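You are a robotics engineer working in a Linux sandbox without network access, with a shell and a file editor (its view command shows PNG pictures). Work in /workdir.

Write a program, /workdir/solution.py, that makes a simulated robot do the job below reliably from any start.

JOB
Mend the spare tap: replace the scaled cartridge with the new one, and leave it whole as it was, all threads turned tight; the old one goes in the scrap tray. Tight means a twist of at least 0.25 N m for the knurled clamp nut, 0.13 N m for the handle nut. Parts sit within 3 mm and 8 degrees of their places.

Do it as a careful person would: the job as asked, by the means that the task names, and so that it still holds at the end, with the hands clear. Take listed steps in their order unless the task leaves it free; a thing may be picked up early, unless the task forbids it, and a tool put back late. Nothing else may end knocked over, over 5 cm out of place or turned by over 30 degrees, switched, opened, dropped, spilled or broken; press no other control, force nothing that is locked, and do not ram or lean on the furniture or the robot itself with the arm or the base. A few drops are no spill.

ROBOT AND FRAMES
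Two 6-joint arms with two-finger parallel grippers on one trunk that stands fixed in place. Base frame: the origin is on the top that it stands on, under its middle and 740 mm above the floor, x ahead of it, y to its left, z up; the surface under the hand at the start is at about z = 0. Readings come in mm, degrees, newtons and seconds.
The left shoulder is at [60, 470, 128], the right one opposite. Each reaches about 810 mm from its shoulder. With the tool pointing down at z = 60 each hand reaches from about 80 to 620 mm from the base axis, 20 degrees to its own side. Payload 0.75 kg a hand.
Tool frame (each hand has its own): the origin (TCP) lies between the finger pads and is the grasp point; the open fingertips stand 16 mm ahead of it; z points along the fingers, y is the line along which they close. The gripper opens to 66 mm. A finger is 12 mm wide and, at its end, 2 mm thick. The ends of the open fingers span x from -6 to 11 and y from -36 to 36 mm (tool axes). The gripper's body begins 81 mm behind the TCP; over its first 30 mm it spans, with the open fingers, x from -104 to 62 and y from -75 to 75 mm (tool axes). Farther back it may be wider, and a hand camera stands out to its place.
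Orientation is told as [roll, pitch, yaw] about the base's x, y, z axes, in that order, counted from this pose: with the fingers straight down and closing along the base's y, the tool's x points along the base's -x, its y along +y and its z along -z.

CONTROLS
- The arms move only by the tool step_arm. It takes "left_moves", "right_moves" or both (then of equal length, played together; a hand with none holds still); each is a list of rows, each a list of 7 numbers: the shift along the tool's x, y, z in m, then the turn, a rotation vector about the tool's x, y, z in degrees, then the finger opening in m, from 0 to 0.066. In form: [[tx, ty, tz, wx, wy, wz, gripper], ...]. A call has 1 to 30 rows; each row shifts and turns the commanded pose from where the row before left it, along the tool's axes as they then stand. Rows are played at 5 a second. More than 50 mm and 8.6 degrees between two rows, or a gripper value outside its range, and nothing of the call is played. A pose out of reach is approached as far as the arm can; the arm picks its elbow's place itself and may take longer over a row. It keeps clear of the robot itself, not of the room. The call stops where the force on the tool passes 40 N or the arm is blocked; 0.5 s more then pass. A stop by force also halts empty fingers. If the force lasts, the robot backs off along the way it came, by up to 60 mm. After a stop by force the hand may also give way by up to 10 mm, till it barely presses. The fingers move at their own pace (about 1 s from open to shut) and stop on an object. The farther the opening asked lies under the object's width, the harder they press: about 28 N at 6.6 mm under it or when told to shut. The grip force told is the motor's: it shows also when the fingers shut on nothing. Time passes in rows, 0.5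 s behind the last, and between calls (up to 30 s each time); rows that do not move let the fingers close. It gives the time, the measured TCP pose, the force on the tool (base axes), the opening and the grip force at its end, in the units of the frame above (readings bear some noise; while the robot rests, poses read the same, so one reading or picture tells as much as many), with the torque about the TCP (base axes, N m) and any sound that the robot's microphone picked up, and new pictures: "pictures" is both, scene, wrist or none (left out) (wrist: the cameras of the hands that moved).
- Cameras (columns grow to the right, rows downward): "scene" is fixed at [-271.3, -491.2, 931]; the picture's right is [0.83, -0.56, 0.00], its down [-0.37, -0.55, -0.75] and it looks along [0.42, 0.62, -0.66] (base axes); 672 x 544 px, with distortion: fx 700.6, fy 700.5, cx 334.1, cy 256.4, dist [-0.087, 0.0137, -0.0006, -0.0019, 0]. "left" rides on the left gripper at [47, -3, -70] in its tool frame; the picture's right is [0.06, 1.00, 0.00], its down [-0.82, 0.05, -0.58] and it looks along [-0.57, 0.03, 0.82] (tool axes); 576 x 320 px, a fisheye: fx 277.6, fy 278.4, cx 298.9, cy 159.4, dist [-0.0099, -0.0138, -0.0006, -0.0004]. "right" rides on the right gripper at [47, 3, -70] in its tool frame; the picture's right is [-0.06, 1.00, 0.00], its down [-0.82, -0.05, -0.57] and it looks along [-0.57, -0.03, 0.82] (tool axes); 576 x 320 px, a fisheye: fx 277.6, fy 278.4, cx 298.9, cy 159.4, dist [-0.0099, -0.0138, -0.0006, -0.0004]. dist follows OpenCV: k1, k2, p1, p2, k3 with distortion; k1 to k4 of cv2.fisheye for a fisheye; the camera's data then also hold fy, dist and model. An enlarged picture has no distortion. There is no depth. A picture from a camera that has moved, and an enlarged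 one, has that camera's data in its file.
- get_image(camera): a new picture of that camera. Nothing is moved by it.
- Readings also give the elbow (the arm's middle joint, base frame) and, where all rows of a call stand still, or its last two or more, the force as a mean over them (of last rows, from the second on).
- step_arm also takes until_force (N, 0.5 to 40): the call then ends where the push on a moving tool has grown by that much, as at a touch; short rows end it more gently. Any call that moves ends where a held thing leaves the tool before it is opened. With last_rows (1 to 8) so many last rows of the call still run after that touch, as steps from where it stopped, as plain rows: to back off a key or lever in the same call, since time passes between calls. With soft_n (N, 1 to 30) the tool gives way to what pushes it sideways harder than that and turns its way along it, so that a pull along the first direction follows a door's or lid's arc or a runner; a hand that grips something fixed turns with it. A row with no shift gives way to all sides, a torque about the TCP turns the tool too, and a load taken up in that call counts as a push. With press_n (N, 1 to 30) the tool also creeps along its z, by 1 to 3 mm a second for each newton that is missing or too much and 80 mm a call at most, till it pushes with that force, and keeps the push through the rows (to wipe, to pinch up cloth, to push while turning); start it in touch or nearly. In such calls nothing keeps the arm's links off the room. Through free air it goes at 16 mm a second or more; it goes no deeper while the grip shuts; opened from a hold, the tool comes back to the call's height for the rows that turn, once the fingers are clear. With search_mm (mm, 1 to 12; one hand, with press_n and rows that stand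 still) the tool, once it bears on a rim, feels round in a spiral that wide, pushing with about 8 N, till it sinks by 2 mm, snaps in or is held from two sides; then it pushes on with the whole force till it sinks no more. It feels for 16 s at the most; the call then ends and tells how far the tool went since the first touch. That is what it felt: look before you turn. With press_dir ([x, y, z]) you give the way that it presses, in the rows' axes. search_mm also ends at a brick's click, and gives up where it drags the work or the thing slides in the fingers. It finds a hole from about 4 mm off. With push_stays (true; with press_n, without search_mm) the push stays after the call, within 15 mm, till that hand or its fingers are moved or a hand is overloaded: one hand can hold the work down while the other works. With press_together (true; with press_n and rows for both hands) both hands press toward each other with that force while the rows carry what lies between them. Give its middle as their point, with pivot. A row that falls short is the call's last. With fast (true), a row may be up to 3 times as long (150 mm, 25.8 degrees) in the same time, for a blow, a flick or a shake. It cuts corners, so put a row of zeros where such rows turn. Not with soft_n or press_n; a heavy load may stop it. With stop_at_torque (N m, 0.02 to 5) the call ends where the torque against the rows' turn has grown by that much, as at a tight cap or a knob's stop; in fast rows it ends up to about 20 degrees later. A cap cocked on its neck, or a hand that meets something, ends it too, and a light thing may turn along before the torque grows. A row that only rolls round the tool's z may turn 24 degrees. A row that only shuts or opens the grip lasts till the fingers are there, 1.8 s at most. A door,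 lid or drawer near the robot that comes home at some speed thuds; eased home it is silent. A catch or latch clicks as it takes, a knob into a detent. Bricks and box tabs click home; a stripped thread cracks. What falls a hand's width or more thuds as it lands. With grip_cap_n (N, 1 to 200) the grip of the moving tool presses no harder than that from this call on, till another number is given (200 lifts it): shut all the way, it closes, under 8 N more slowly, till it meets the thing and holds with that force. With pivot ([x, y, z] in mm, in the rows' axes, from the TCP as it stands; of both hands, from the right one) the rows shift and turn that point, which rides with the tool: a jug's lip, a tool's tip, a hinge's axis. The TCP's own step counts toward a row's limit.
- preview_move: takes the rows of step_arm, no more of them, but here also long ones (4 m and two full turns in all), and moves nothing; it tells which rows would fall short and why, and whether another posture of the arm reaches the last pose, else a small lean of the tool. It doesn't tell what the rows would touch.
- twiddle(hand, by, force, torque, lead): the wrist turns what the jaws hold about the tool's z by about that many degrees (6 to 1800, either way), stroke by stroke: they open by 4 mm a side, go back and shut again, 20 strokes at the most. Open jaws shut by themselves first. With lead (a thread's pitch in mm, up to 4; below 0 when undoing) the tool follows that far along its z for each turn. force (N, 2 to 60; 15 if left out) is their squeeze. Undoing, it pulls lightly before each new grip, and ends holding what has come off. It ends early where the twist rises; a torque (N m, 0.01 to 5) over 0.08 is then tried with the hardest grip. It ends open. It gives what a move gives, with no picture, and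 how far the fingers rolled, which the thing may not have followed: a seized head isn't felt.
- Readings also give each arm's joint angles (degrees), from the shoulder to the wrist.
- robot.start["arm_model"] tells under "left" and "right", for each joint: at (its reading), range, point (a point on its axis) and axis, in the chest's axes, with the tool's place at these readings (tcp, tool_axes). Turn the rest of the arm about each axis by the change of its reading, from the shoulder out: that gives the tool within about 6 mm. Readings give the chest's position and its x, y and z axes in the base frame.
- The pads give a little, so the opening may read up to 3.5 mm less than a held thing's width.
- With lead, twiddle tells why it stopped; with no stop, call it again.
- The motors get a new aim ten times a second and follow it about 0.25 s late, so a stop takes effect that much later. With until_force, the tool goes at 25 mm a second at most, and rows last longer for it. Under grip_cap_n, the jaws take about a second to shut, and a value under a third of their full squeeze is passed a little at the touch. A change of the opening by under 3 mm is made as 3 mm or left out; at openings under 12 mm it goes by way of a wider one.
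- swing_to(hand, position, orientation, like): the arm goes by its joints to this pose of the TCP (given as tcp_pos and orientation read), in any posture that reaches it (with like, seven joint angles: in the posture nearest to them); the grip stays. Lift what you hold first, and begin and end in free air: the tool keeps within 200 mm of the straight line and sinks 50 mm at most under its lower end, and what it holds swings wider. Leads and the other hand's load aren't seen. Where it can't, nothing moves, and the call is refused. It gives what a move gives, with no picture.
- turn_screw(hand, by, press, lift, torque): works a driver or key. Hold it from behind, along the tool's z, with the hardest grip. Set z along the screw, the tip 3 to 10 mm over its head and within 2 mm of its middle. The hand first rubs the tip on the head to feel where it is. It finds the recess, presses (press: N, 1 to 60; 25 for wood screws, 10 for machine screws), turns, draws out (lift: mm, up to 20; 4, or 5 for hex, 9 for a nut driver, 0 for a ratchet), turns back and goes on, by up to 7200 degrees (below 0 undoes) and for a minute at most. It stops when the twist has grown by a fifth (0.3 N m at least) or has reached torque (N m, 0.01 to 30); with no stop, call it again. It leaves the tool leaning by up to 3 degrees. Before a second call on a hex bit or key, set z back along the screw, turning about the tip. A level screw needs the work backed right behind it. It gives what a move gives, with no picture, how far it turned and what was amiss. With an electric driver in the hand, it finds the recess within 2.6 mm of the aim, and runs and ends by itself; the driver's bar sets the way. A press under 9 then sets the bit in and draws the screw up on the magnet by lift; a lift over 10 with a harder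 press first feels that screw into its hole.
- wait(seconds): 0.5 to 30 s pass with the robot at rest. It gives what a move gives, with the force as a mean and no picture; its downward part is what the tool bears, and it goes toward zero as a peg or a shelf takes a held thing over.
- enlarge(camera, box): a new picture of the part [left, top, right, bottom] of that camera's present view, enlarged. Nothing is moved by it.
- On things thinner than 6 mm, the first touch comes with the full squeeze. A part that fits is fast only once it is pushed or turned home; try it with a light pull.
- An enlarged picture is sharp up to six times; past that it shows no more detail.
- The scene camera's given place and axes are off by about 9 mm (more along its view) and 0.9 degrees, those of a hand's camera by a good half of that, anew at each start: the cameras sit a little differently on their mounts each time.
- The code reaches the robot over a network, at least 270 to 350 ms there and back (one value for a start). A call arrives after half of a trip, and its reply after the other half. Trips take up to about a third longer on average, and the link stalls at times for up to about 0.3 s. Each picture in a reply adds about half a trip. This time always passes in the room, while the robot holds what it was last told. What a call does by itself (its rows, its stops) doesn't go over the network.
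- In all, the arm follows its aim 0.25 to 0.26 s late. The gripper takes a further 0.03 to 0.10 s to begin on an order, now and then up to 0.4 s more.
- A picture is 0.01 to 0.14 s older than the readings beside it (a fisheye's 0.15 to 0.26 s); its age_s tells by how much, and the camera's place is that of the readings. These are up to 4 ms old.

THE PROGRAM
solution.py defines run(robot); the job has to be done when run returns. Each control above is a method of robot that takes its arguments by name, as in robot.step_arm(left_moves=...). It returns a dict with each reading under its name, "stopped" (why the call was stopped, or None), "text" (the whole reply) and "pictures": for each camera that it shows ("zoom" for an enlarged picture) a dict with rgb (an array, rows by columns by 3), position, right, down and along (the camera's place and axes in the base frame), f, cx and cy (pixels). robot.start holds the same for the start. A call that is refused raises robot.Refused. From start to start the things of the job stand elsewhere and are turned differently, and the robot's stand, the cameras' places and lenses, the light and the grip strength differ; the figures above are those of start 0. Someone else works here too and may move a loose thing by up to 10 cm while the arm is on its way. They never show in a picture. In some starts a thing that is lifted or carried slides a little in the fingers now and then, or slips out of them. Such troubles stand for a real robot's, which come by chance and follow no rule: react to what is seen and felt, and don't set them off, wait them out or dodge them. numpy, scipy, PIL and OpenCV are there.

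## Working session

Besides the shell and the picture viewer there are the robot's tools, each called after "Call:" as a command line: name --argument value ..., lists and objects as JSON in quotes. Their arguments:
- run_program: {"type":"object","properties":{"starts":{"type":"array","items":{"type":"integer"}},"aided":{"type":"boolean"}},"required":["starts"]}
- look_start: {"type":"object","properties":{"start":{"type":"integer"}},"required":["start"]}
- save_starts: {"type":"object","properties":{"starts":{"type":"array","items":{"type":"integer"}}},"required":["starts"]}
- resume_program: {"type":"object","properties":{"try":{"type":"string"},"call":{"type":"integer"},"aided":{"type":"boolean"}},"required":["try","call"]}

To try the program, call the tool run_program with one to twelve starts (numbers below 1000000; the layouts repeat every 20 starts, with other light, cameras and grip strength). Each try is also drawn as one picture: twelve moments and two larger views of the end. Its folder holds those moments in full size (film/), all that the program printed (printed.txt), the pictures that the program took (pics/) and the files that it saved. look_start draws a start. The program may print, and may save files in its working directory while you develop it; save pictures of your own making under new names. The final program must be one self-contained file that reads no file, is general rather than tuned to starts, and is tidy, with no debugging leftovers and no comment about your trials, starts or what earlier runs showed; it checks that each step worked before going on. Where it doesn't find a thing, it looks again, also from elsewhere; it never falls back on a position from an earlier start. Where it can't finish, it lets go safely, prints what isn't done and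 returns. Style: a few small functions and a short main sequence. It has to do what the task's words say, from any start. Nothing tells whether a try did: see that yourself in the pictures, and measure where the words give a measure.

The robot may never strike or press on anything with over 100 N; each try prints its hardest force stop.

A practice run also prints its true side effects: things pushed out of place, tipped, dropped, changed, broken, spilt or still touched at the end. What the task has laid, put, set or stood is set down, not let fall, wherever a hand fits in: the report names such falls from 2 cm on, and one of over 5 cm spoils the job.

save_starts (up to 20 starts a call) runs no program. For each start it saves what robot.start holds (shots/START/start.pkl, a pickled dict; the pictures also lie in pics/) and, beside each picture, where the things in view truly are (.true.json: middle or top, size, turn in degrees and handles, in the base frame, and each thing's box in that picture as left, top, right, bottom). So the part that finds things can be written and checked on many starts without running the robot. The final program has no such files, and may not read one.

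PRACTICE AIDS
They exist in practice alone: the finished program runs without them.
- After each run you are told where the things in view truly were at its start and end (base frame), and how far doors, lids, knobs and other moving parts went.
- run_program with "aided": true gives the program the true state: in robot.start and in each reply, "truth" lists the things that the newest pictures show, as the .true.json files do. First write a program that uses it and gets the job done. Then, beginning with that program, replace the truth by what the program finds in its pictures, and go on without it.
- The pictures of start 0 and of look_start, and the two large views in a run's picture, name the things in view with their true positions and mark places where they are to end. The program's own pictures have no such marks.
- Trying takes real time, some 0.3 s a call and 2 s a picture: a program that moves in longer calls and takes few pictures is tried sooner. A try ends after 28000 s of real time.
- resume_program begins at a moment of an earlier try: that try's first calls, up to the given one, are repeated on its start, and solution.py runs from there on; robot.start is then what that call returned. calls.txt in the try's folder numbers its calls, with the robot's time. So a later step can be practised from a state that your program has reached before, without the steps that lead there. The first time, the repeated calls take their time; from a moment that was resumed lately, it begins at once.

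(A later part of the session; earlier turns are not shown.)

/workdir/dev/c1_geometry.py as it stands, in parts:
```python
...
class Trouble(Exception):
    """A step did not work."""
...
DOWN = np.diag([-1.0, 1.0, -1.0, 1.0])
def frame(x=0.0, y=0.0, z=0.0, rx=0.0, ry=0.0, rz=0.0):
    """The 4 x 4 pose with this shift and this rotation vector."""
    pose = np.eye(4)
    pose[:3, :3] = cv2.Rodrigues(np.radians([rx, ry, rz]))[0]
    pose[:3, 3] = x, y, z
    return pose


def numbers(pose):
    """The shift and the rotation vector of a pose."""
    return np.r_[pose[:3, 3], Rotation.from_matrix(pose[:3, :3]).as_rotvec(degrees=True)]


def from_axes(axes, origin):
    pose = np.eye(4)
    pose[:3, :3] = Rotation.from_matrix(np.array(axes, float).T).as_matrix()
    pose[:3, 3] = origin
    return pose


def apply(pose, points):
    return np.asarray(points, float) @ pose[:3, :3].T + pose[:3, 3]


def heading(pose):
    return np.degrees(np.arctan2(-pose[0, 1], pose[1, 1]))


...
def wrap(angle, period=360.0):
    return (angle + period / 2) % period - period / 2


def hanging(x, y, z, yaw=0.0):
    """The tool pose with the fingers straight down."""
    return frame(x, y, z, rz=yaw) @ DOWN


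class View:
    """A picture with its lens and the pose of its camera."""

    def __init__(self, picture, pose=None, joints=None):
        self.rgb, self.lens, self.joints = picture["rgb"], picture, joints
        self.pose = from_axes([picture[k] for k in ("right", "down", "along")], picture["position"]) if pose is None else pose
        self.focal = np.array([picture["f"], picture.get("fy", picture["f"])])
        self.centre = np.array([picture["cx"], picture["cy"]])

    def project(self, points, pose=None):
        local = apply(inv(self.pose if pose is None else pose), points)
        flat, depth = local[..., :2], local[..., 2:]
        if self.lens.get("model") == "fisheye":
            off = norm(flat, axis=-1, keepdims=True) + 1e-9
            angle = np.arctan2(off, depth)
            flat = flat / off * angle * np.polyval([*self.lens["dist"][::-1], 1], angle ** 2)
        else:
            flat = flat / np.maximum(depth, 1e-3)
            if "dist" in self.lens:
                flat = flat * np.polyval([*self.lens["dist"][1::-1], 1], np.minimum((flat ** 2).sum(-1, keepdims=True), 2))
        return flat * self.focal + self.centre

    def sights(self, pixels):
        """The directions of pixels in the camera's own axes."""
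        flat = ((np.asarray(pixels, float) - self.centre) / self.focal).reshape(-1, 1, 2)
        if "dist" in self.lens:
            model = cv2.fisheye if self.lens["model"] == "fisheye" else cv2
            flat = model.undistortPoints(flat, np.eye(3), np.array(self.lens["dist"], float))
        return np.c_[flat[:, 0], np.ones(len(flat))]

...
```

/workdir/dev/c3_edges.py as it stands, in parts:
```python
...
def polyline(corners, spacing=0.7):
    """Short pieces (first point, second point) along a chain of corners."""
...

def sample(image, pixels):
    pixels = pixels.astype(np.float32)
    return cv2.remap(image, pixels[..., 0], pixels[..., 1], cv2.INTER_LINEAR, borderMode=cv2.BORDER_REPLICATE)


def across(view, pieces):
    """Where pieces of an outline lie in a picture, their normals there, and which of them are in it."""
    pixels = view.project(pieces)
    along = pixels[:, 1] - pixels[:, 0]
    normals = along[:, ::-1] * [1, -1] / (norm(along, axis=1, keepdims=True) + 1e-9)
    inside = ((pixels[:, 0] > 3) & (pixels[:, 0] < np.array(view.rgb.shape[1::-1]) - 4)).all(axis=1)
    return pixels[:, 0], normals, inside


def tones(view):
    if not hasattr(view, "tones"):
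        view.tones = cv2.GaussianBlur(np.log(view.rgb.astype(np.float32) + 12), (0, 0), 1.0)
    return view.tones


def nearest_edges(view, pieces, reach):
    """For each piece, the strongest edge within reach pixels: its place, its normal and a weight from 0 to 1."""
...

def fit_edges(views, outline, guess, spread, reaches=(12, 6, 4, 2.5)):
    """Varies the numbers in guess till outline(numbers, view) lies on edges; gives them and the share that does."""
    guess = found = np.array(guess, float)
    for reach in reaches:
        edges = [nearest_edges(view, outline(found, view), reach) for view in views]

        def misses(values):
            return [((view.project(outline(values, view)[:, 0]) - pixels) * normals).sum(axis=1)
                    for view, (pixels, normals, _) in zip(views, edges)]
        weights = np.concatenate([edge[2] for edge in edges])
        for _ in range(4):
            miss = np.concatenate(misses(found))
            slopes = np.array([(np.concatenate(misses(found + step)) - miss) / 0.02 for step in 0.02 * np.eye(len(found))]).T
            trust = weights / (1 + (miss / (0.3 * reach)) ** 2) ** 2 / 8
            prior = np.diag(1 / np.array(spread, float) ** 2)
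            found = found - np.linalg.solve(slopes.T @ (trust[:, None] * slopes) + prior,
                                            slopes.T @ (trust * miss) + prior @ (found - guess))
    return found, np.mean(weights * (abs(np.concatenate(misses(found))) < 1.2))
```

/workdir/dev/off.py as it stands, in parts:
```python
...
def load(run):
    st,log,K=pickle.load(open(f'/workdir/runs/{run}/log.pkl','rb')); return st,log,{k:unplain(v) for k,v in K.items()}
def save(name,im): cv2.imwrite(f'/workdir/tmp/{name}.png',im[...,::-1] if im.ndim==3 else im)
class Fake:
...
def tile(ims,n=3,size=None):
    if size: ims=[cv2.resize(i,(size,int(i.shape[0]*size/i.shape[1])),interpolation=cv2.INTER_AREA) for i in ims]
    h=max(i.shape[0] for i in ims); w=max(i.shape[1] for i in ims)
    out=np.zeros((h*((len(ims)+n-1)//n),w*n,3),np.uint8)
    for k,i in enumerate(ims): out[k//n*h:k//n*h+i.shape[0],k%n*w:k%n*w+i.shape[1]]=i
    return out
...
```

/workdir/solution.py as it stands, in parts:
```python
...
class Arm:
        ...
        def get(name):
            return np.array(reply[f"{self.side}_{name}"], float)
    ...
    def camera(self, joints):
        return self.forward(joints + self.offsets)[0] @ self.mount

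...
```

View /workdir/tmp/a.png

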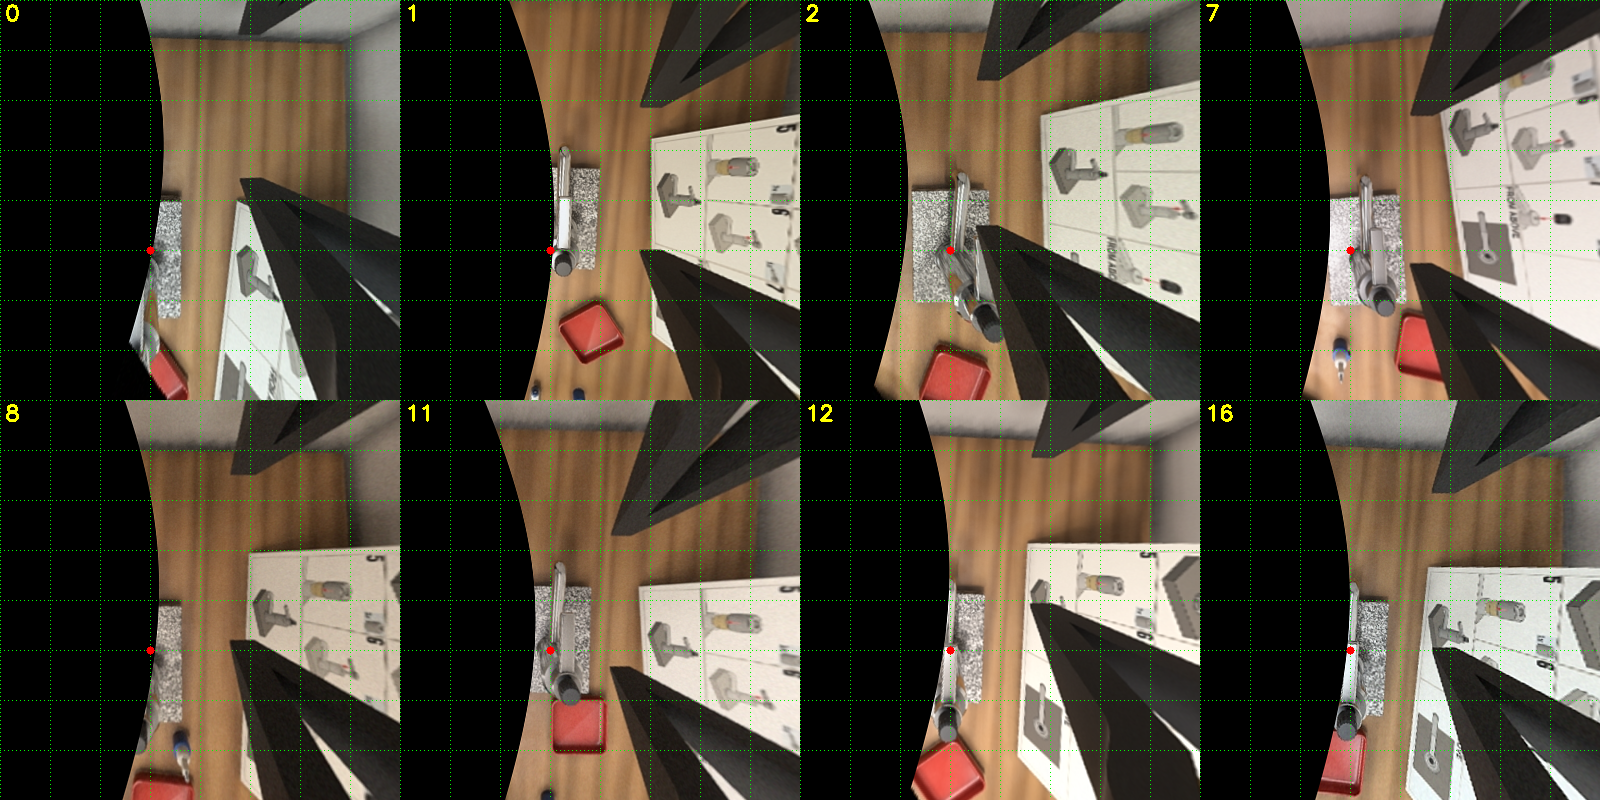

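```bash
cd /workdir; mkdir -p dev/old; cp dev/c*.py dev/dbg.py dev/old/; mv dev/e*.py dev/old/
cat > dev/c2_arm.py <<'E'


# ---------------------------------------------------------------- the arm

JOINTS = [0, 1, 3, 4, 5, 6]
SAG = np.array([0, -0.7, -1.1, 0, 0.55, 0])              # aim minus angle, under the arm's own weight
FRICTION = np.array([0.12, 0.36, 0.3, 0.08, 0.1, 0.15])  # how far a joint trails its aim
OPEN = 66.0
TIPS = 16.0


class Arm:
    """The left arm, steered by its true pose: the readings, corrected by joint offsets that are found on the spot."""

    def __init__(self, robot):
        self.robot = robot
        model = robot.start["arm_model"]["left"]
        chest = from_axes(robot.start["chest axes"], robot.start["chest position"])
        self.home = np.array(model["at"])[JOINTS]
        self.limits = np.array(model["range"])[JOINTS]
        self.points = apply(chest, np.array(model["point"])[JOINTS])
        self.axes = np.array(model["axis"])[JOINTS] @ chest[:3, :3].T
        self.axes /= norm(self.axes, axis=1, keepdims=True)
        self.tool = chest @ from_axes(model["tool_axes"], model["tcp"])
        self.shoulder = self.points[0, :2]
        self.offsets = np.zeros(6)
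        self.opening = OPEN
        self.note(robot.start)
        self.aim = self.joints + SAG
        self.anchor()
        self.lens = {key: value for key, value in robot.start["pictures"]["left"].items() if key != "rgb"}
        self.mount = inv(self.pose) @ View(self.lens).pose

    def forward(self, joints):
        """The tool pose at these joint angles, and its change per degree of each."""
        chain, points, axes = np.eye(4), [], []
        for point, axis, angle in zip(self.points, self.axes, joints - self.home):
            points.append(apply(chain, point))
            axes.append(chain[:3, :3] @ axis)
            turn = frame(0, 0, 0, *axis * angle)
            turn[:3, 3] = point - turn[:3, :3] @ point
            chain = chain @ turn
        pose = chain @ self.tool
        return pose, np.c_[np.radians(np.cross(axes, pose[:3, 3] - points)), axes].T

    def inverse(self, goal, joints):
        for _ in range(40):
            pose, slopes = self.forward(joints)
            miss = difference(goal, pose)
            if norm(miss) < 0.005:
                return joints
            step = np.linalg.lstsq(slopes, miss, rcond=1e-4)[0]
            joints = joints + step / max(1.0, abs(step).max() / 25)
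        raise Trouble("a pose is out of reach")

    def solve(self, goal):
        """The joint readings at which the tool truly has this pose."""
        waist = -self.outward(goal)
        joints = self.inverse(goal, np.array([waist, 0, 100, 0, 80, waist + heading(goal)])) - self.offsets
        joints[5] = wrap(joints[5])
        if (joints < self.limits[:, 0] + 3).any() or (joints > self.limits[:, 1] - 3).any() or joints[2] < 22:
            raise Trouble("a pose is beyond a joint's range")
        return joints

    def reaches(self, goal):
        try:
            self.solve(goal)
        except Trouble:
            return False
        return True

    def outward(self, pose):
        """The bearing of a place from the shoulder."""
        return bearing(pose[:2, 3] - self.shoulder)

    def note(self, reply):
        read = frame(*reply["left_tcp_pos"])
        read[:3, :3] = Rotation.from_euler("xyz", reply["left_orientation"], degrees=True).as_matrix()
        self.joints = self.inverse(read @ DOWN, np.array(reply["left_joint angles"], float)[JOINTS])
        self.width = float(reply["left_grip_width"])
        self.force, self.moment = np.array(reply["left_contact_force"]), np.array(reply["left_moment"])
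        self.reply = reply

    def pose_at(self, joints):
        return self.forward(joints + self.offsets)[0]

    @property
    def pose(self):
        return self.pose_at(self.joints)

    @property
    def planned(self):
        return self.pose_at(self.plan)

    def anchor(self):
        """Plans the next way from where the arm has truly got to."""
        self.plan = self.joints
        self.aim = self.joints + SAG + np.clip(self.aim - self.joints - SAG, -FRICTION, FRICTION)

    def play(self, aims, rest=1, **options):
        """Runs through these joint aims, a row for each, and rests; tells whether nothing stopped it."""
        rows = []
        for aim in aims:
            step = numbers(inv(self.forward(self.aim)[0]) @ self.forward(aim)[0])
            rows.append([*(step[:3] / 1000).tolist(), *step[3:].tolist(), self.opening / 1000])
            self.aim = aim
        rows += [[0, 0, 0, 0, 0, 0, self.opening / 1000]] * rest
        for first in range(0, len(rows), 30):
            self.note(self.robot.step_arm(left_moves=rows[first:first + 30], **options))
            if self.reply["stopped"]:
                self.aim = self.joints + SAG
                self.anchor()
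                return False
        return True

    def line(self, goal, pace):
        """Joint angles along the straight way to a pose, at most pace mm apart."""
        start, turn = self.planned, self.solve(goal) - self.plan
        swing = abs(turn[5] - turn[0]) + abs(turn[3]) + abs(turn[1] + turn[2] + turn[4])
        count = int(max(norm(goal[:3, 3] - start[:3, 3]) / pace, swing / 6.5)) + 1
        way = []
        for share in np.arange(1, count + 1) / count:
            joints = self.plan + share * turn + self.offsets
            pose = self.forward(joints)[0]
            pose[:3, 3] = start[:3, 3] + share * (goal[:3, 3] - start[:3, 3])
            way.append(self.inverse(pose, joints) - self.offsets)
        return way

    def glide(self, goal, pace=30.0, rest=1):
        """Carries the plan on to a pose, with each joint's aim led by its friction."""
        lead, last, aims = self.aim - self.plan - SAG, self.plan, []
        for self.plan in self.line(goal, pace):
            moving = abs(self.plan - last) > 0.04
            lead = np.where(moving, FRICTION * np.sign(self.plan - last), lead)
            last = np.where(moving, self.plan, last)
            aims.append(self.plan + SAG + lead)
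        if not self.play(aims, rest):
            raise Trouble(f"the arm was stopped ({self.reply['stopped']})")

    def move(self, goal, pace=30.0, rest=1):
        """Goes straight to a pose through free air."""
        self.anchor()
        self.glide(goal, pace, rest)

    def travel(self, goal, height, pace=30.0):
        """Goes up to a height, across, and down to a pose."""
        if self.pose[2, 3] < height - 5:
            self.move(self.within_reach(frame(z=height - self.pose[2, 3]) @ self.pose), pace / 2)
        if goal[2, 3] < height - 5:
            self.move(self.within_reach(frame(z=height - goal[2, 3]) @ goal), pace)
        self.move(goal, pace, rest=2)

    def within_reach(self, pose):
        """The pose, drawn toward the shoulder as far as it takes."""
        for back in range(0, 200, 10):
            nearer = frame(*-back * direction(self.outward(pose))) @ pose
            if self.reaches(nearer):
                return nearer
        raise Trouble("a pose is out of reach")

    def settle(self, goal, point, within=0.35, pace=12.0):
        """Goes to a pose, then shakes the sticking wrist loose till a point of the tool stands right over its goal."""
        self.move(goal, pace)
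        for attempt in range(30):
            miss = difference(self.pose @ point, goal @ point)
            if abs(miss[2]) > 1.0 + attempt / 30 or norm(miss[:2]) > 2.5 or norm(miss[3:5]) > 0.7 or abs(miss[5]) > 0.8:
                self.move(goal, pace)
            elif norm(miss[:2]) > within * (1 + attempt / 20):
                self.kick(-miss[:2], point, 0.6)
            else:
                break
        self.anchor()
        return norm(miss[:2]), attempt

    def kick(self, shift, point, share=1.0):
        """Shifts a point of the tool sideways by the two wrist joints, with a jerk that breaks their friction."""
        here = self.pose @ point
        slopes = np.array([difference(self.pose_at(self.joints + step) @ point, here)[:2] for step in np.eye(6)[3:5]]).T
        step = np.r_[0, 0, 0, np.linalg.solve(slopes, shift), 0]
        step[abs(step) < 0.06] = 0
        self.plan = self.plan + share * step
        self.play([self.aim + share * step + 0.4 * np.sign(step), self.aim + share * step], rest=0)

    def roll(self, angle, rise=0.0, pace=20.0, **options):
        """Turns the last joint alone, anticlockwise from above, while the tool follows a thread."""
        count = int(abs(angle) / pace) + 1
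        row = [0, 0, -rise / count / 1000, 0, 0, -angle / count, self.opening / 1000]
        self.note(self.robot.step_arm(left_moves=[row] * count + [[0] * 6 + row[6:]], **options))
        change = np.linalg.solve(self.forward(self.joints)[1], [0, 0, rise, 0, 0, 0]) + [0, 0, 0, 0, 0, angle]
        self.plan, self.aim = self.plan + change, self.aim + change
        if self.reply["stopped"]:
            self.aim = self.joints + SAG
            self.anchor()
        return not self.reply["stopped"]

    def grip(self, opening):
        self.opening = float(np.clip(opening, 0, OPEN))
        self.play([], rest=2)

    def look(self):
        picture = self.robot.get_image(camera="left")["pictures"]["left"]
        return View(picture, self.pose @ self.mount, self.joints)

    def zoom(self, box):
        picture = self.robot.enlarge(camera="left", box=[int(round(edge)) for edge in box])["pictures"]["zoom"]
        return View(picture, self.pose @ self.mount, self.joints)

    def zoom_on(self, points, margin=14):
        """An enlarged picture of these points."""
        pixels = View(self.lens, self.pose @ self.mount).project(points.reshape(-1, 3))
        half = np.clip(np.ptp(pixels, axis=0).max() / 2 + margin, 48, 159)
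        middle = np.clip((pixels.min(axis=0) + pixels.max(axis=0)) / 2, half, [576 - half, 320 - half])
        return self.zoom([*middle - half, *middle + half])
E
python3 - <<'E'
import re
p='/workdir/dev/c1_geometry.py'; s=open(p).read()
s=s.replace('''def from_axes(''','''def difference(pose, other):
    """The shift and the rotation vector that lead from the other pose to this one, in the base's axes."""
    return np.r_[pose[:3, 3] - other[:3, 3], numbers(pose @ inv(other))[3:]]


def from_axes(''')
s=s.replace('''def heading(pose):
    return np.degrees(np.arctan2(-pose[0, 1], pose[1, 1]))
''','''def bearing(vector):
    return np.degrees(np.arctan2(vector[1], vector[0]))


def direction(angle):
    return np.array([np.cos(np.radians(angle)), np.sin(np.radians(angle))])


def heading(pose):
    return wrap(bearing(pose[:2, 1]) - 90)
''')
s=s.replace('''def hanging(x, y, z, yaw=0.0):
    """The tool pose with the fingers straight down."""
    return frame(x, y, z, rz=yaw) @ DOWN
''','''def hanging(x, y, z, yaw=0.0, pitch=0.0):
    """The tool pose with the fingers down, or pitched toward the bearing yaw, which the hand camera faces."""
    return frame(x, y, z, rz=yaw) @ DOWN @ frame(ry=-pitch)
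''')
s=s.replace('self.rgb, self.lens, self.joints = picture["rgb"], picture, joints','self.rgb, self.lens, self.joints = picture.get("rgb"), picture, joints')
s=s.replace('''        if self.lens.get("model") == "fisheye":
            off = norm(flat, axis=-1, keepdims=True) + 1e-9
            angle = np.arctan2(off, depth)
            flat = flat / off * angle * np.polyval([*self.lens["dist"][::-1], 1], angle ** 2)
        else:
            flat = flat / np.maximum(depth, 1e-3)
            if "dist" in self.lens:
                flat = flat * np.polyval([*self.lens["dist"][1::-1], 1], np.minimum((flat ** 2).sum(-1, keepdims=True), 2))
''','''        if "dist" in self.lens:
            off = norm(flat, axis=-1, keepdims=True) + 1e-9
            angle = np.arctan2(off, depth)
            flat = flat / off * angle * np.polyval([*self.lens["dist"][::-1], 1], np.minimum(angle, 1.5) ** 2)
        else:
            flat = flat / np.maximum(depth, 1e-3)
''')
s=s.replace('''            model = cv2.fisheye if self.lens["model"] == "fisheye" else cv2
            flat = model.undistortPoints(''','''            flat = cv2.fisheye.undistortPoints(''')
s=s.replace('"""A picture with its lens and the pose of its camera."""','"""A picture of the hand camera (a fisheye, or an enlargement without distortion) and the camera\'s pose."""')
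open(p,'w').write(s)
E
cat > tmp/p.py <<'E'
exec(open('/workdir/dev/off.py').read())
st,log,K=load('007_start0')
print({k:v for k,v in K['Z'][0].lens.items() if k!='rgb'}); print({k:v for k,v in K['cal'][0].lens.items() if k!='rgb'})
a=Arm(Fake(pickle.load(open('shots/0/start.pkl','rb'))))
for g in [hanging(280,208,130,90),hanging(280,208,130,-210),hanging(265,528,19,0),hanging(265,408,19,0),hanging(265,408,230,0),hanging(317,-165,51,-68,35),hanging(69,69,51,-135,35),hanging(292,-111,55,-68,15),hanging(60,-100,51,-90,0)]:
    try: print(a.solve(g))
    except Trouble as e: print(e)
E
python3 tmp/p.py
```

```text
{'position': array([261.4, 262.1, 301.1]), 'right': array([ 1.  ,  0.04, -0.05]), 'down': array([ 0.06, -0.81,  0.58]), 'along': array([-0.01, -0.58, -0.82]), 'f': 954.0, 'cx': 268.9, 'cy': 529.8, 'age_s': 0.206}
{'position': array([182.3, 223.4, 360.1]), 'right': array([-0.06,  1.  , -0.01]), 'down': array([0.82, 0.05, 0.57]), 'along': array([ 0.57,  0.03, -0.82]), 'f': 277.6, 'cx': 298.9, 'cy': 159.4, 'fy': 278.4, 'dist': array([-0.01, -0.01, -0.  , -0.  ]), 'model': 'fisheye', 'age_s': 0.209}
[ 49.99  -0.18 109.34   0.03  70.8  139.94]
[  50.     -0.18  109.34   -0.01   70.79 -160.03]
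[-15.8  -10.49 146.3   -0.02  44.24 -15.83]
[ 16.83 -10.29 146.09   0.02  44.24  16.77]
[ 16.83 -27.51 115.95   0.01  91.6   16.79]
[67.97 52.57 46.72  0.03 45.75 -0.09]
[ 74.31   9.51 122.15  49.55  41.03 -97.13]
[68.26 52.53 40.41 -0.07 72.11  0.23]
[90.01 51.03 42.73  0.   86.28 -0.03]
```

```bash
cd /workdir; python3 - <<'E'
p='/workdir/dev/c3_edges.py'; s=open(p).read()
s=s.replace('''def sample(image''','''def circle(radius, z):
    angles = np.linspace(0, 2 * np.pi, int(5 * radius) + 10, endpoint=False)[:, None] + [0, 0.002]
    return np.dstack([radius * np.cos(angles), radius * np.sin(angles), np.full(angles.shape, float(z))])


def sample(image''')
s=s.replace('''    pixels = view.project(pieces)
    along = pixels[:, 1] - pixels[:, 0]
    normals = along[:, ::-1] * [1, -1] / (norm(along, axis=1, keepdims=True) + 1e-9)
    inside = ((pixels[:, 0] > 3) & (pixels[:, 0] < np.array(view.rgb.shape[1::-1]) - 4)).all(axis=1)
    return pixels[:, 0], normals, inside
''','''    ends = view.project(pieces)
    pixels, along = ends[..., 0, :], ends[..., 1, :] - ends[..., 0, :]
    normals = along[..., ::-1] * [1, -1] / (norm(along, axis=-1, keepdims=True) + 1e-9)
    return pixels, normals, ((pixels > 3) & (pixels < np.array(view.rgb.shape[1::-1]) - 4)).all(axis=-1)
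''')
i=s.index('def fit_edges')
s=s[:i]+'''def fit_edges(views, outlines, about, guess, spread, reaches=(10, 6, 4, 2.5)):
    """Moves each view's outline, given in the frame about, onto edges; gives the six numbers and the share on edges."""
    guess = found = np.array(guess, float)
    prior = np.diag(np.array(spread, float) ** -2)

    def misses(values):
        return np.concatenate([((view.project(apply(about @ frame(*values), outline[:, 0])) - pixels) * normals).sum(axis=1)
                               for view, outline, (pixels, normals, _) in zip(views, outlines, edges)])
    for reach in reaches:
        edges = [nearest_edges(view, apply(about @ frame(*found), outline), reach) for view, outline in zip(views, outlines)]
        weights = np.concatenate([edge[2] for edge in edges])
        for _ in range(4):
            miss = misses(found)
            slopes = np.array([(misses(found + step) - miss) / 0.02 for step in 0.02 * np.eye(6)]).T
            trust = weights / (1 + (miss / (0.3 * reach)) ** 2) ** 2 / 8
            found = found - np.linalg.solve(slopes.T @ (trust[:, None] * slopes) + prior,
                                            slopes.T @ (trust * miss) + prior @ (found - guess))
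    return found, np.mean(weights * (abs(misses(found)) < 1.2))


def best_guesses(views, outlines, about, spans, count):
    """Tries a grid of six numbers within spans; gives the few, well apart, whose outlines run best along edges."""
    step = max(1.0, 2.2 * norm(about[:3, 3] - views[0].pose[:3, 3]) / views[0].focal[0])
    steps = step * np.r_[1, 1, 1, [np.degrees(1 / norm(outlines[0], axis=2).max())] * 3]
    ranges = [np.arange(-(span // size), span // size + 1) * size for span, size in zip(spans, steps)]
    grid = np.stack(np.meshgrid(*ranges), axis=-1).reshape(-1, 6)
    scores = np.zeros(len(grid))
    for view, outline in zip(views, outlines):
        gx, gy = cv2.Sobel(tones(view), -1, 1, 0) / 8, cv2.Sobel(tones(view), -1, 0, 1) / 8
        xx, yy, xy = (gx * gx).sum(axis=2), (gy * gy).sum(axis=2), (gx * gy).sum(axis=2)
        field = np.dstack([xx - yy, 2 * xy]) / (xx + yy + 0.015 ** 2)[..., None]
        field = cv2.GaussianBlur(field, (0, 0), 0.3 * step * view.focal[0] / norm(about[:3, 3] - view.pose[:3, 3]))
        outline = outline[::len(outline) // 120 + 1]
        for chunk in np.array_split(np.arange(len(grid)), len(grid) // 2000 + 1):
            turns = Rotation.from_rotvec(grid[chunk, 3:], degrees=True).as_matrix()
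            pieces = np.einsum("gij,pej->gpei", turns, outline) + grid[chunk, None, None, :3]
            pixels, normals, inside = across(view, apply(about, pieces))
            along = sample(field, pixels) * np.dstack([normals[..., 0] ** 2 - normals[..., 1] ** 2, 2 * normals.prod(axis=2)])
            scores[chunk] += (along.sum(axis=2) * inside).mean(axis=1)
    best = []
    while len(best) < count and scores.max() > -np.inf:
        best.append(grid[scores.argmax()])
        scores[(abs(grid - best[-1]) < 2.5 * steps).all(axis=1)] = -np.inf
    return best


def fit_outline(views, outline, guess, about, spans, spread, count=4):
    """The pose near guess at which outline(eye) fits the views best, and its share on edges.

    The search reaches as far as spans along and round the axes of the frame about; spread tells how free each is.
    """
    outlines = [apply(inv(about) @ guess, outline(apply(inv(guess), view.pose[:3, 3]))) for view in views]
    fits = [fit_edges(views, outlines, about, start, spread) for start in best_guesses(views, outlines, about, spans, count)]
    found, share = max(fits, key=lambda fit: fit[1])
    return about @ frame(*found) @ inv(about) @ guess, share


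class Shape:
    """A turned shape: barrels (radius, foot, top), further rims (radius, z), and the lines of a key that points to +y."""

    def __init__(self, barrels, rims, key=()):
        self.barrels, self.rims, self.key = barrels, rims, key
        self.radius, self.height = barrels[0][0], max(z for _, z in rims)

    def seen(self, pieces, eye):
        points = pieces[:, 0]
        hidden = np.zeros(len(points), bool)
        for radius, foot, top in self.barrels:
            for z in np.linspace(foot, top, 12):
                sight = points[:, :2] + (eye[:2] - points[:, :2]) * (z - points[:, 2:]) / (eye[2] - points[:, 2:])
                hidden |= (z > points[:, 2] + 0.2) & (norm(sight, axis=1) < radius - 0.15)
        return pieces[~hidden]

    def round(self, eye):
        """The round part of the outline, as seen from the point eye."""
        pieces = [circle(*rim) for rim in self.rims]
        for radius, foot, top in self.barrels:
            pieces += [circle(radius, foot), circle(radius, top)]
            if norm(eye[:2]) > 1.5 * radius:
                for side in (-1, 1):
                    x, y = radius * direction(bearing(eye) + side * np.degrees(np.arccos(radius / norm(eye[:2]))))
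                    pieces.append(polyline([(x, y, foot), (x, y, top)], 1.3))
        return self.seen(np.concatenate(pieces), eye)

    def keyed(self, _):
        return np.concatenate([polyline(chain) for chain in self.key])

    def whole(self, eye):
        return np.concatenate([self.round(eye), self.seen(self.keyed(eye), eye)]) if self.key else self.round(eye)

    def fit(self, views, guess, about, spans, spread):
        """Fits the round outline first, then turns the key into place; gives the pose and the share on edges."""
        pose, share = fit_outline(views, self.round, guess, about, [*spans[:5], 0], [*spread[:5], 0.01])
        if self.key:
            axis = pose @ frame(z=self.barrels[0][2])
            pose, _ = fit_outline(views, self.keyed, pose, axis, [0] * 5 + [spans[5]], [0.2] * 3 + [1, 1, 10])
            pose, share = fit_outline(views, self.whole, pose, pose @ inv(guess) @ about, [0] * 6, spread)
        return pose, share
'''
open(p,'w').write(s)
E
cat > dev/c6_parts.py <<'E'


# ---------------------------------------------------------------- the parts of the tap

class Part(Shape):
    """A part: seat is the height of its foot on the tap, tips how far above that the fingertips take it."""

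    def __init__(self, name, seat, tips, barrels, rims, key=()):
        super().__init__(barrels, rims, key)
        self.name, self.seat, self.tips = name, seat, tips
        self.width = 2 * max(radius for radius, foot, top in barrels if foot < tips < top)


def bar(half_width, near, far, z):
    return [(-half_width, near, z), (-half_width, far, z), (half_width, far, z), (half_width, near, z)]


LEVER = [bar(7.7, 19, 83, 21)]
LUG_AND_STEM = [bar(3.3, 15, 19, 31.3), bar(4.4, -4.4, 4.4, 68.7) + [(-4.4, -4.4, 68.7)]]
CARTRIDGE = [(14.9, 0.7, 31.3), (10.75, 31.3, 47)], [(9, 49)], LUG_AND_STEM

HANDLE_NUT = Part("handle nut", 165.3, 6.5, [(10.8, 0, 15.9)], [(8.6, 18)])
HANDLE = Part("handle", 143.3, 7, [(17, 0, 21)], [(16, 22), (2.7, 22)], LEVER)
DOME = Part("dome cover", 92, 26, [(27.25, 0, 47.7)], [(23.75, 51.2), (11.8, 51.2)])
RING = Part("stop ring", 127.4, 3.5, [(16.9, 0, 10.3)], [(11.6, 10.3)])
CLAMP_NUT = Part("clamp nut", 106.2, 9, [(23.7, 0, 20.3)], [(22.7, 21.3), (11, 21.3)])
OLD = Part("old cartridge", 92, 35, *CARTRIDGE)
NEW = Part("new cartridge", 92, 35, *CARTRIDGE)
WHOLE_TAP = Shape([(27.25, 92, 139.7), (17, 143.3, 164.3), (10.8, 165.3, 181.2)],
                  [(23.75, 143.2), (16, 165.3), (8.6, 183.3)], [bar(7.7, 19, 83, 164.3)])
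E
cat > dev/c5_cal.py <<'E'
E
cat >> dev/off.py <<'E'
def overlay(v,shape,pose,col=(0,255,0)):
    im=v.rgb.copy()
    for p in v.project(apply(pose,shape.whole(apply(inv(pose),v.pose[:3,3])))[:,0]):
        if abs(p).max()<5000: cv2.circle(im,tuple(int(round(c)) for c in p),1,col,-1)
    return im
E
cat > tmp/p.py <<'E'
exec(open('/workdir/dev/off.py').read())
import time
T=frame(280.17,208.29,0); ims=[]
def test(v,part,guess,spans,spread,about=None,ref=None):
    t=time.time(); about=guess@frame(z=part.height/2) if about is None else about
    pose,share=part.fit(v,guess,about,spans,spread); print(getattr(part,'name','tap'),numbers(inv(T if ref is None else ref)@pose),'%.2f'%share,'%.1fs'%(time.time()-t)); ims.append(overlay(v[0],part,pose)); return pose
st,log,K=load('007_start0')
p=test(K['cal'],WHOLE_TAP,frame(270,230,0,rz=40),[50,50,0,0,0,180],[5,5,1,.1,.1,5])
p=test(K['Z'],WHOLE_TAP,p,[2,2,0,0,0,3],[5,5,1,.1,.1,5])
S=([4,4,0,0,0,10],[3,3,1,1,1,5])
st,log,K=load('012_start0')
for i in (0,1): test([K['B'][i]],DOME,T@frame(2,-2,92),*S)
for i in (0,1): test([K['A'][i]],HANDLE,T@frame(2,-2,143.3),[4,4,0,0,0,10],[3,3,1,5,5,5])
for i in (0,3): test([K['P'][i]],HANDLE,frame(376,440,0,rz=70),[8,8,0,0,0,180],[3,3,2,5,5,5],ref=np.eye(4))
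st,log,K=load('013_start0')
for i in (0,1): test([K['B'][i]],RING,T@frame(2,-2,127.4),*S)
test([K['P'][0]],DOME,frame(300,500,0),*S,ref=np.eye(4))
st,log,K=load('015_start0')
for i in (0,1): test([K['B'][i]],CLAMP_NUT,T@frame(2,-2,106.2),*S)
st,log,K=load('016_start0')
for i in (0,3): test([K['B'][i]],OLD,T@frame(2,-2,92),*S)
st,log,K=load('018_start0')
for i in range(4): test([K['N'][i]],NEW,frame(79,70,0,rz=50),[4,4,0,0,0,180],[3,3,1,1,1,5],ref=np.eye(4))
test([K['Nw'][0]],NEW,frame(120,120,0,rz=50),[110,110,0,0,0,180],[3,3,1,1,1,5],ref=np.eye(4))
save('a',tile(ims,5,380))
E
python3 tmp/p.py
```

```text
tap [-1.18 -6.96 -1.19 -2.49  0.62 -0.57] 0.67 3.9s
tap [-2.38 -7.68 -0.65 -2.8   1.02  1.9 ] 0.25 0.8s
dome cover [-0.17  0.11 92.2   0.33  0.22 -0.  ] 0.88 0.1s
dome cover [ 0.35  0.02 92.33  0.2  -0.17  0.  ] 0.84 0.1s
handle [ -0.07  -0.31 143.25  -2.99   0.07  -0.8 ] 0.59 0.2s
handle [  0.76  -0.65 142.94  -3.2   -0.11   2.1 ] 0.55 0.2s
handle [377.41 438.42   0.45  -7.1    0.37   5.83] 0.54 0.3s
handle [377.1  437.91   1.15  -7.1    0.33   0.7 ] 0.72 0.2s
stop ring [ -0.    -0.02 127.39   0.46   0.02   0.  ] 0.92 0.1s
stop ring [  0.37  -0.11 127.21  -0.02  -0.39   0.  ] 0.93 0.1s
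dome cover [302.66 500.64  -0.95   0.45   0.04  -0.  ] 0.92 0.1s
clamp nut [ -0.03  -0.33 106.86   0.13   0.14   0.  ] 0.80 0.1s
clamp nut [  0.19  -0.15 106.89   0.1   -0.2   -0.  ] 0.76 0.1s
old cartridge [ 0.2  -0.01 91.67  0.55  0.16  0.16] 0.43 0.2s
old cartridge [ 1.07 -0.05 91.6   0.3  -0.15  0.96] 0.44 0.2s
new cartridge [ 81.3   71.85   0.16  -0.16   1.32 176.83] 0.61 0.2s
new cartridge [ 80.92  72.34   0.71  -0.01   0.54 178.63] 0.66 0.2s
new cartridge [ 80.99  71.56   0.36   0.18   0.9  178.76] 0.64 0.2s
new cartridge [ 80.67  73.9    1.23   0.15   0.08 179.22] 0.62 0.2s
new cartridge [ 90.54  99.9   -0.06  -0.8   -0.24 163.37] 0.39 2.0s
```

View /workdir/tmp/a.png

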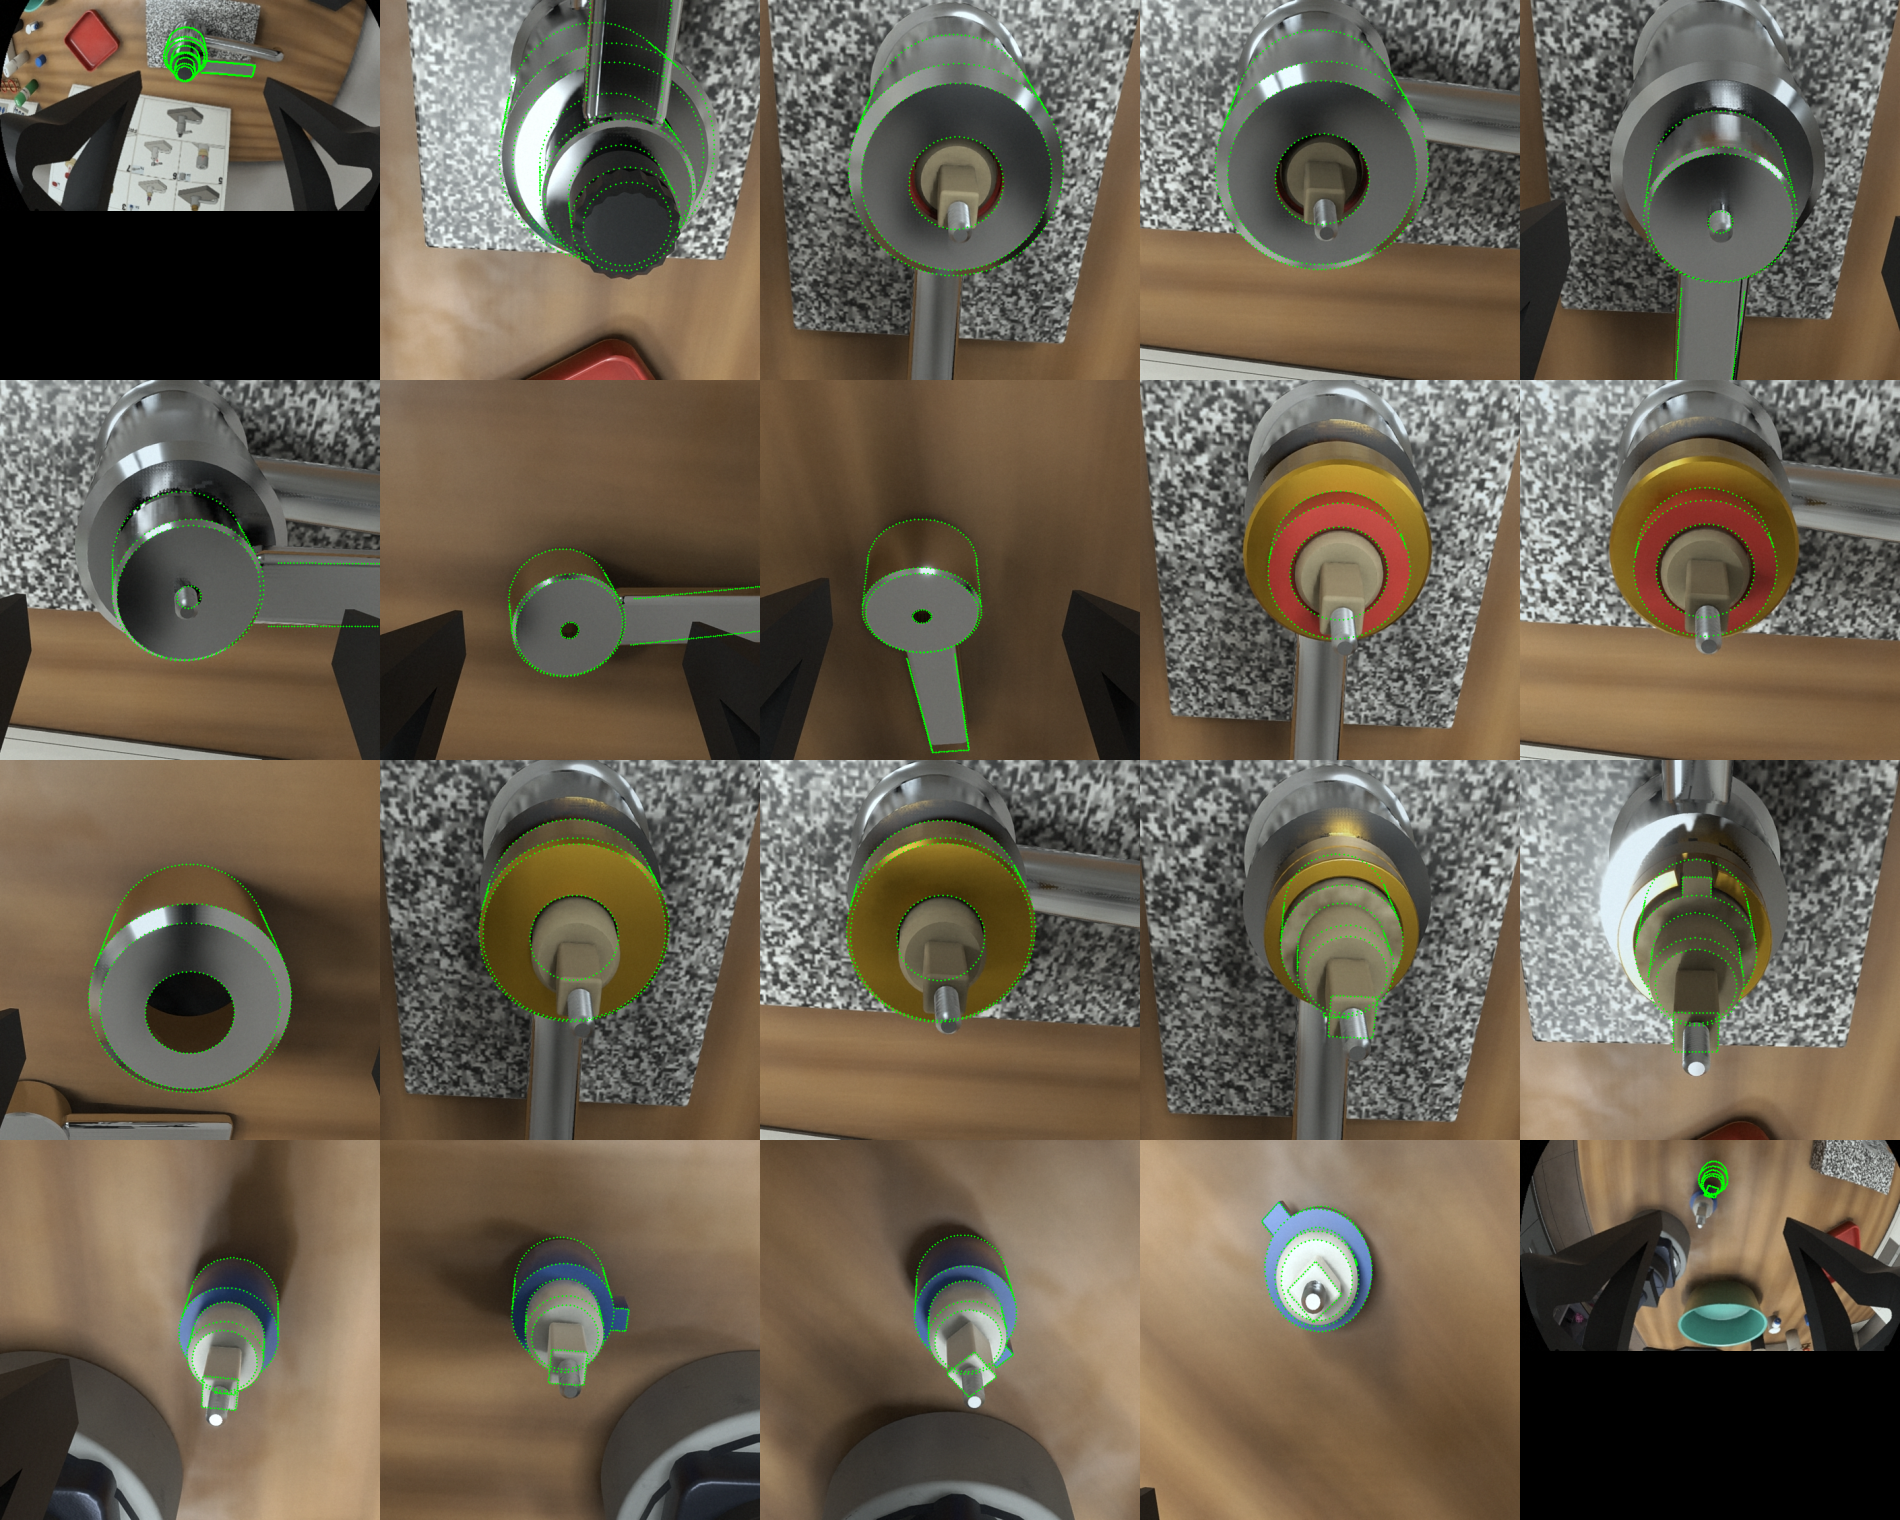

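```bash
cd /workdir; python3 - <<'E'
p='/workdir/dev/c3_edges.py'; s=open(p).read()
s=s.replace('def fit_edges(views, outlines, about, guess, spread, reaches=(10, 6, 4, 2.5)):','def fit_edges(views, outlines, about, guess, spread):')
s=s.replace('    for reach in reaches:\n','    for reach in np.geomspace(np.clip(1.6 * views[0].scale(about), 3, 12), 2.5, 4).round():\n')
s=s.replace('step = max(1.0, 2.2 * norm(about[:3, 3] - views[0].pose[:3, 3]) / views[0].focal[0])','step = max(1.0, 2.2 / views[0].scale(about))')
s=s.replace('0.3 * step * view.focal[0] / norm(about[:3, 3] - view.pose[:3, 3])','0.3 * step * view.scale(about)')
s=s.replace('[0.2] * 3 + [1, 1, 10]','[0.01] * 5 + [10]')
open(p,'w').write(s)
p='/workdir/dev/c1_geometry.py'; s=open(p).read()
s=s.replace('''    def sights(self''','''    def scale(self, place):
        """Pixels per mm at the origin of a pose."""
        return self.focal[0] / norm(place[:3, 3] - self.pose[:3, 3])

    def sights(self''')
open(p,'w').write(s)
E
cat > tmp/p2.py <<'E'
exec(open('/workdir/dev/off.py').read())
T=frame(280.17,208.29,0)
st,log,K=load('007_start0')
V=K['cal']
def sc(pieces):
    s=0
    for v in V:
        p,n,ins=across(v,apply(T,pieces)); d=np.c_[n[:,0]**2-n[:,1]**2,2*n[:,0]*n[:,1]]
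        s+=np.mean((sample(field(v),p[None])[0]*d).sum(1)*ins)
    return s/len(V)
for y in (25,50,72):
    print(y,sorted([(round(sc(np.concatenate([polyline([(w,y-5,z),(w,y+5,z)]),polyline([(-w,y-5,z),(-w,y+5,z)])])),2),float(w),float(z)) for w in np.arange(6,10,0.25) for z in np.arange(152,172,0.5)],reverse=True)[:4])
print(sorted([(round(sc(polyline([(-5,y,z),(5,y,z)])),2),float(y),float(z)) for y in np.arange(74,90,0.5) for z in np.arange(152,172,0.5)],reverse=True)[:6])
print(numbers(WHOLE_TAP.fit(V,frame(270,230,0,rz=40),frame(270,230,140),[50,50,0,0,0,180],[5,5,1,.1,.1,5])[0]))
save('a',tile([v.rgb for v in K['Z']],3,400))
E
python3 tmp/p2.py; python3 tmp/p.py | tail -1
```

```text
25 [(np.float64(0.65), 7.5, 167.0), (np.float64(0.65), 7.5, 166.5), (np.float64(0.65), 7.5, 166.0), (np.float64(0.65), 7.5, 165.5)]
50 [(np.float64(0.82), 6.5, 162.5), (np.float64(0.81), 6.5, 163.0), (np.float64(0.81), 6.5, 162.0), (np.float64(0.81), 6.25, 162.5)]
72 [(np.float64(0.83), 8.25, 159.0), (np.float64(0.83), 8.25, 158.5), (np.float64(0.83), 8.25, 158.0), (np.float64(0.83), 8.0, 159.0)]
[(np.float64(0.87), 82.0, 161.5), (np.float64(0.87), 82.0, 161.0), (np.float64(0.86), 82.0, 162.0), (np.float64(0.85), 82.5, 161.0), (np.float64(0.85), 82.5, 160.5), (np.float64(0.85), 82.5, 160.0)]
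[280.52 207.89  -0.68  -0.03   0.04   0.28]
new cartridge [ 90.88 100.75  -0.01  -0.41  -0.01 171.85] 0.40 2.1s
```

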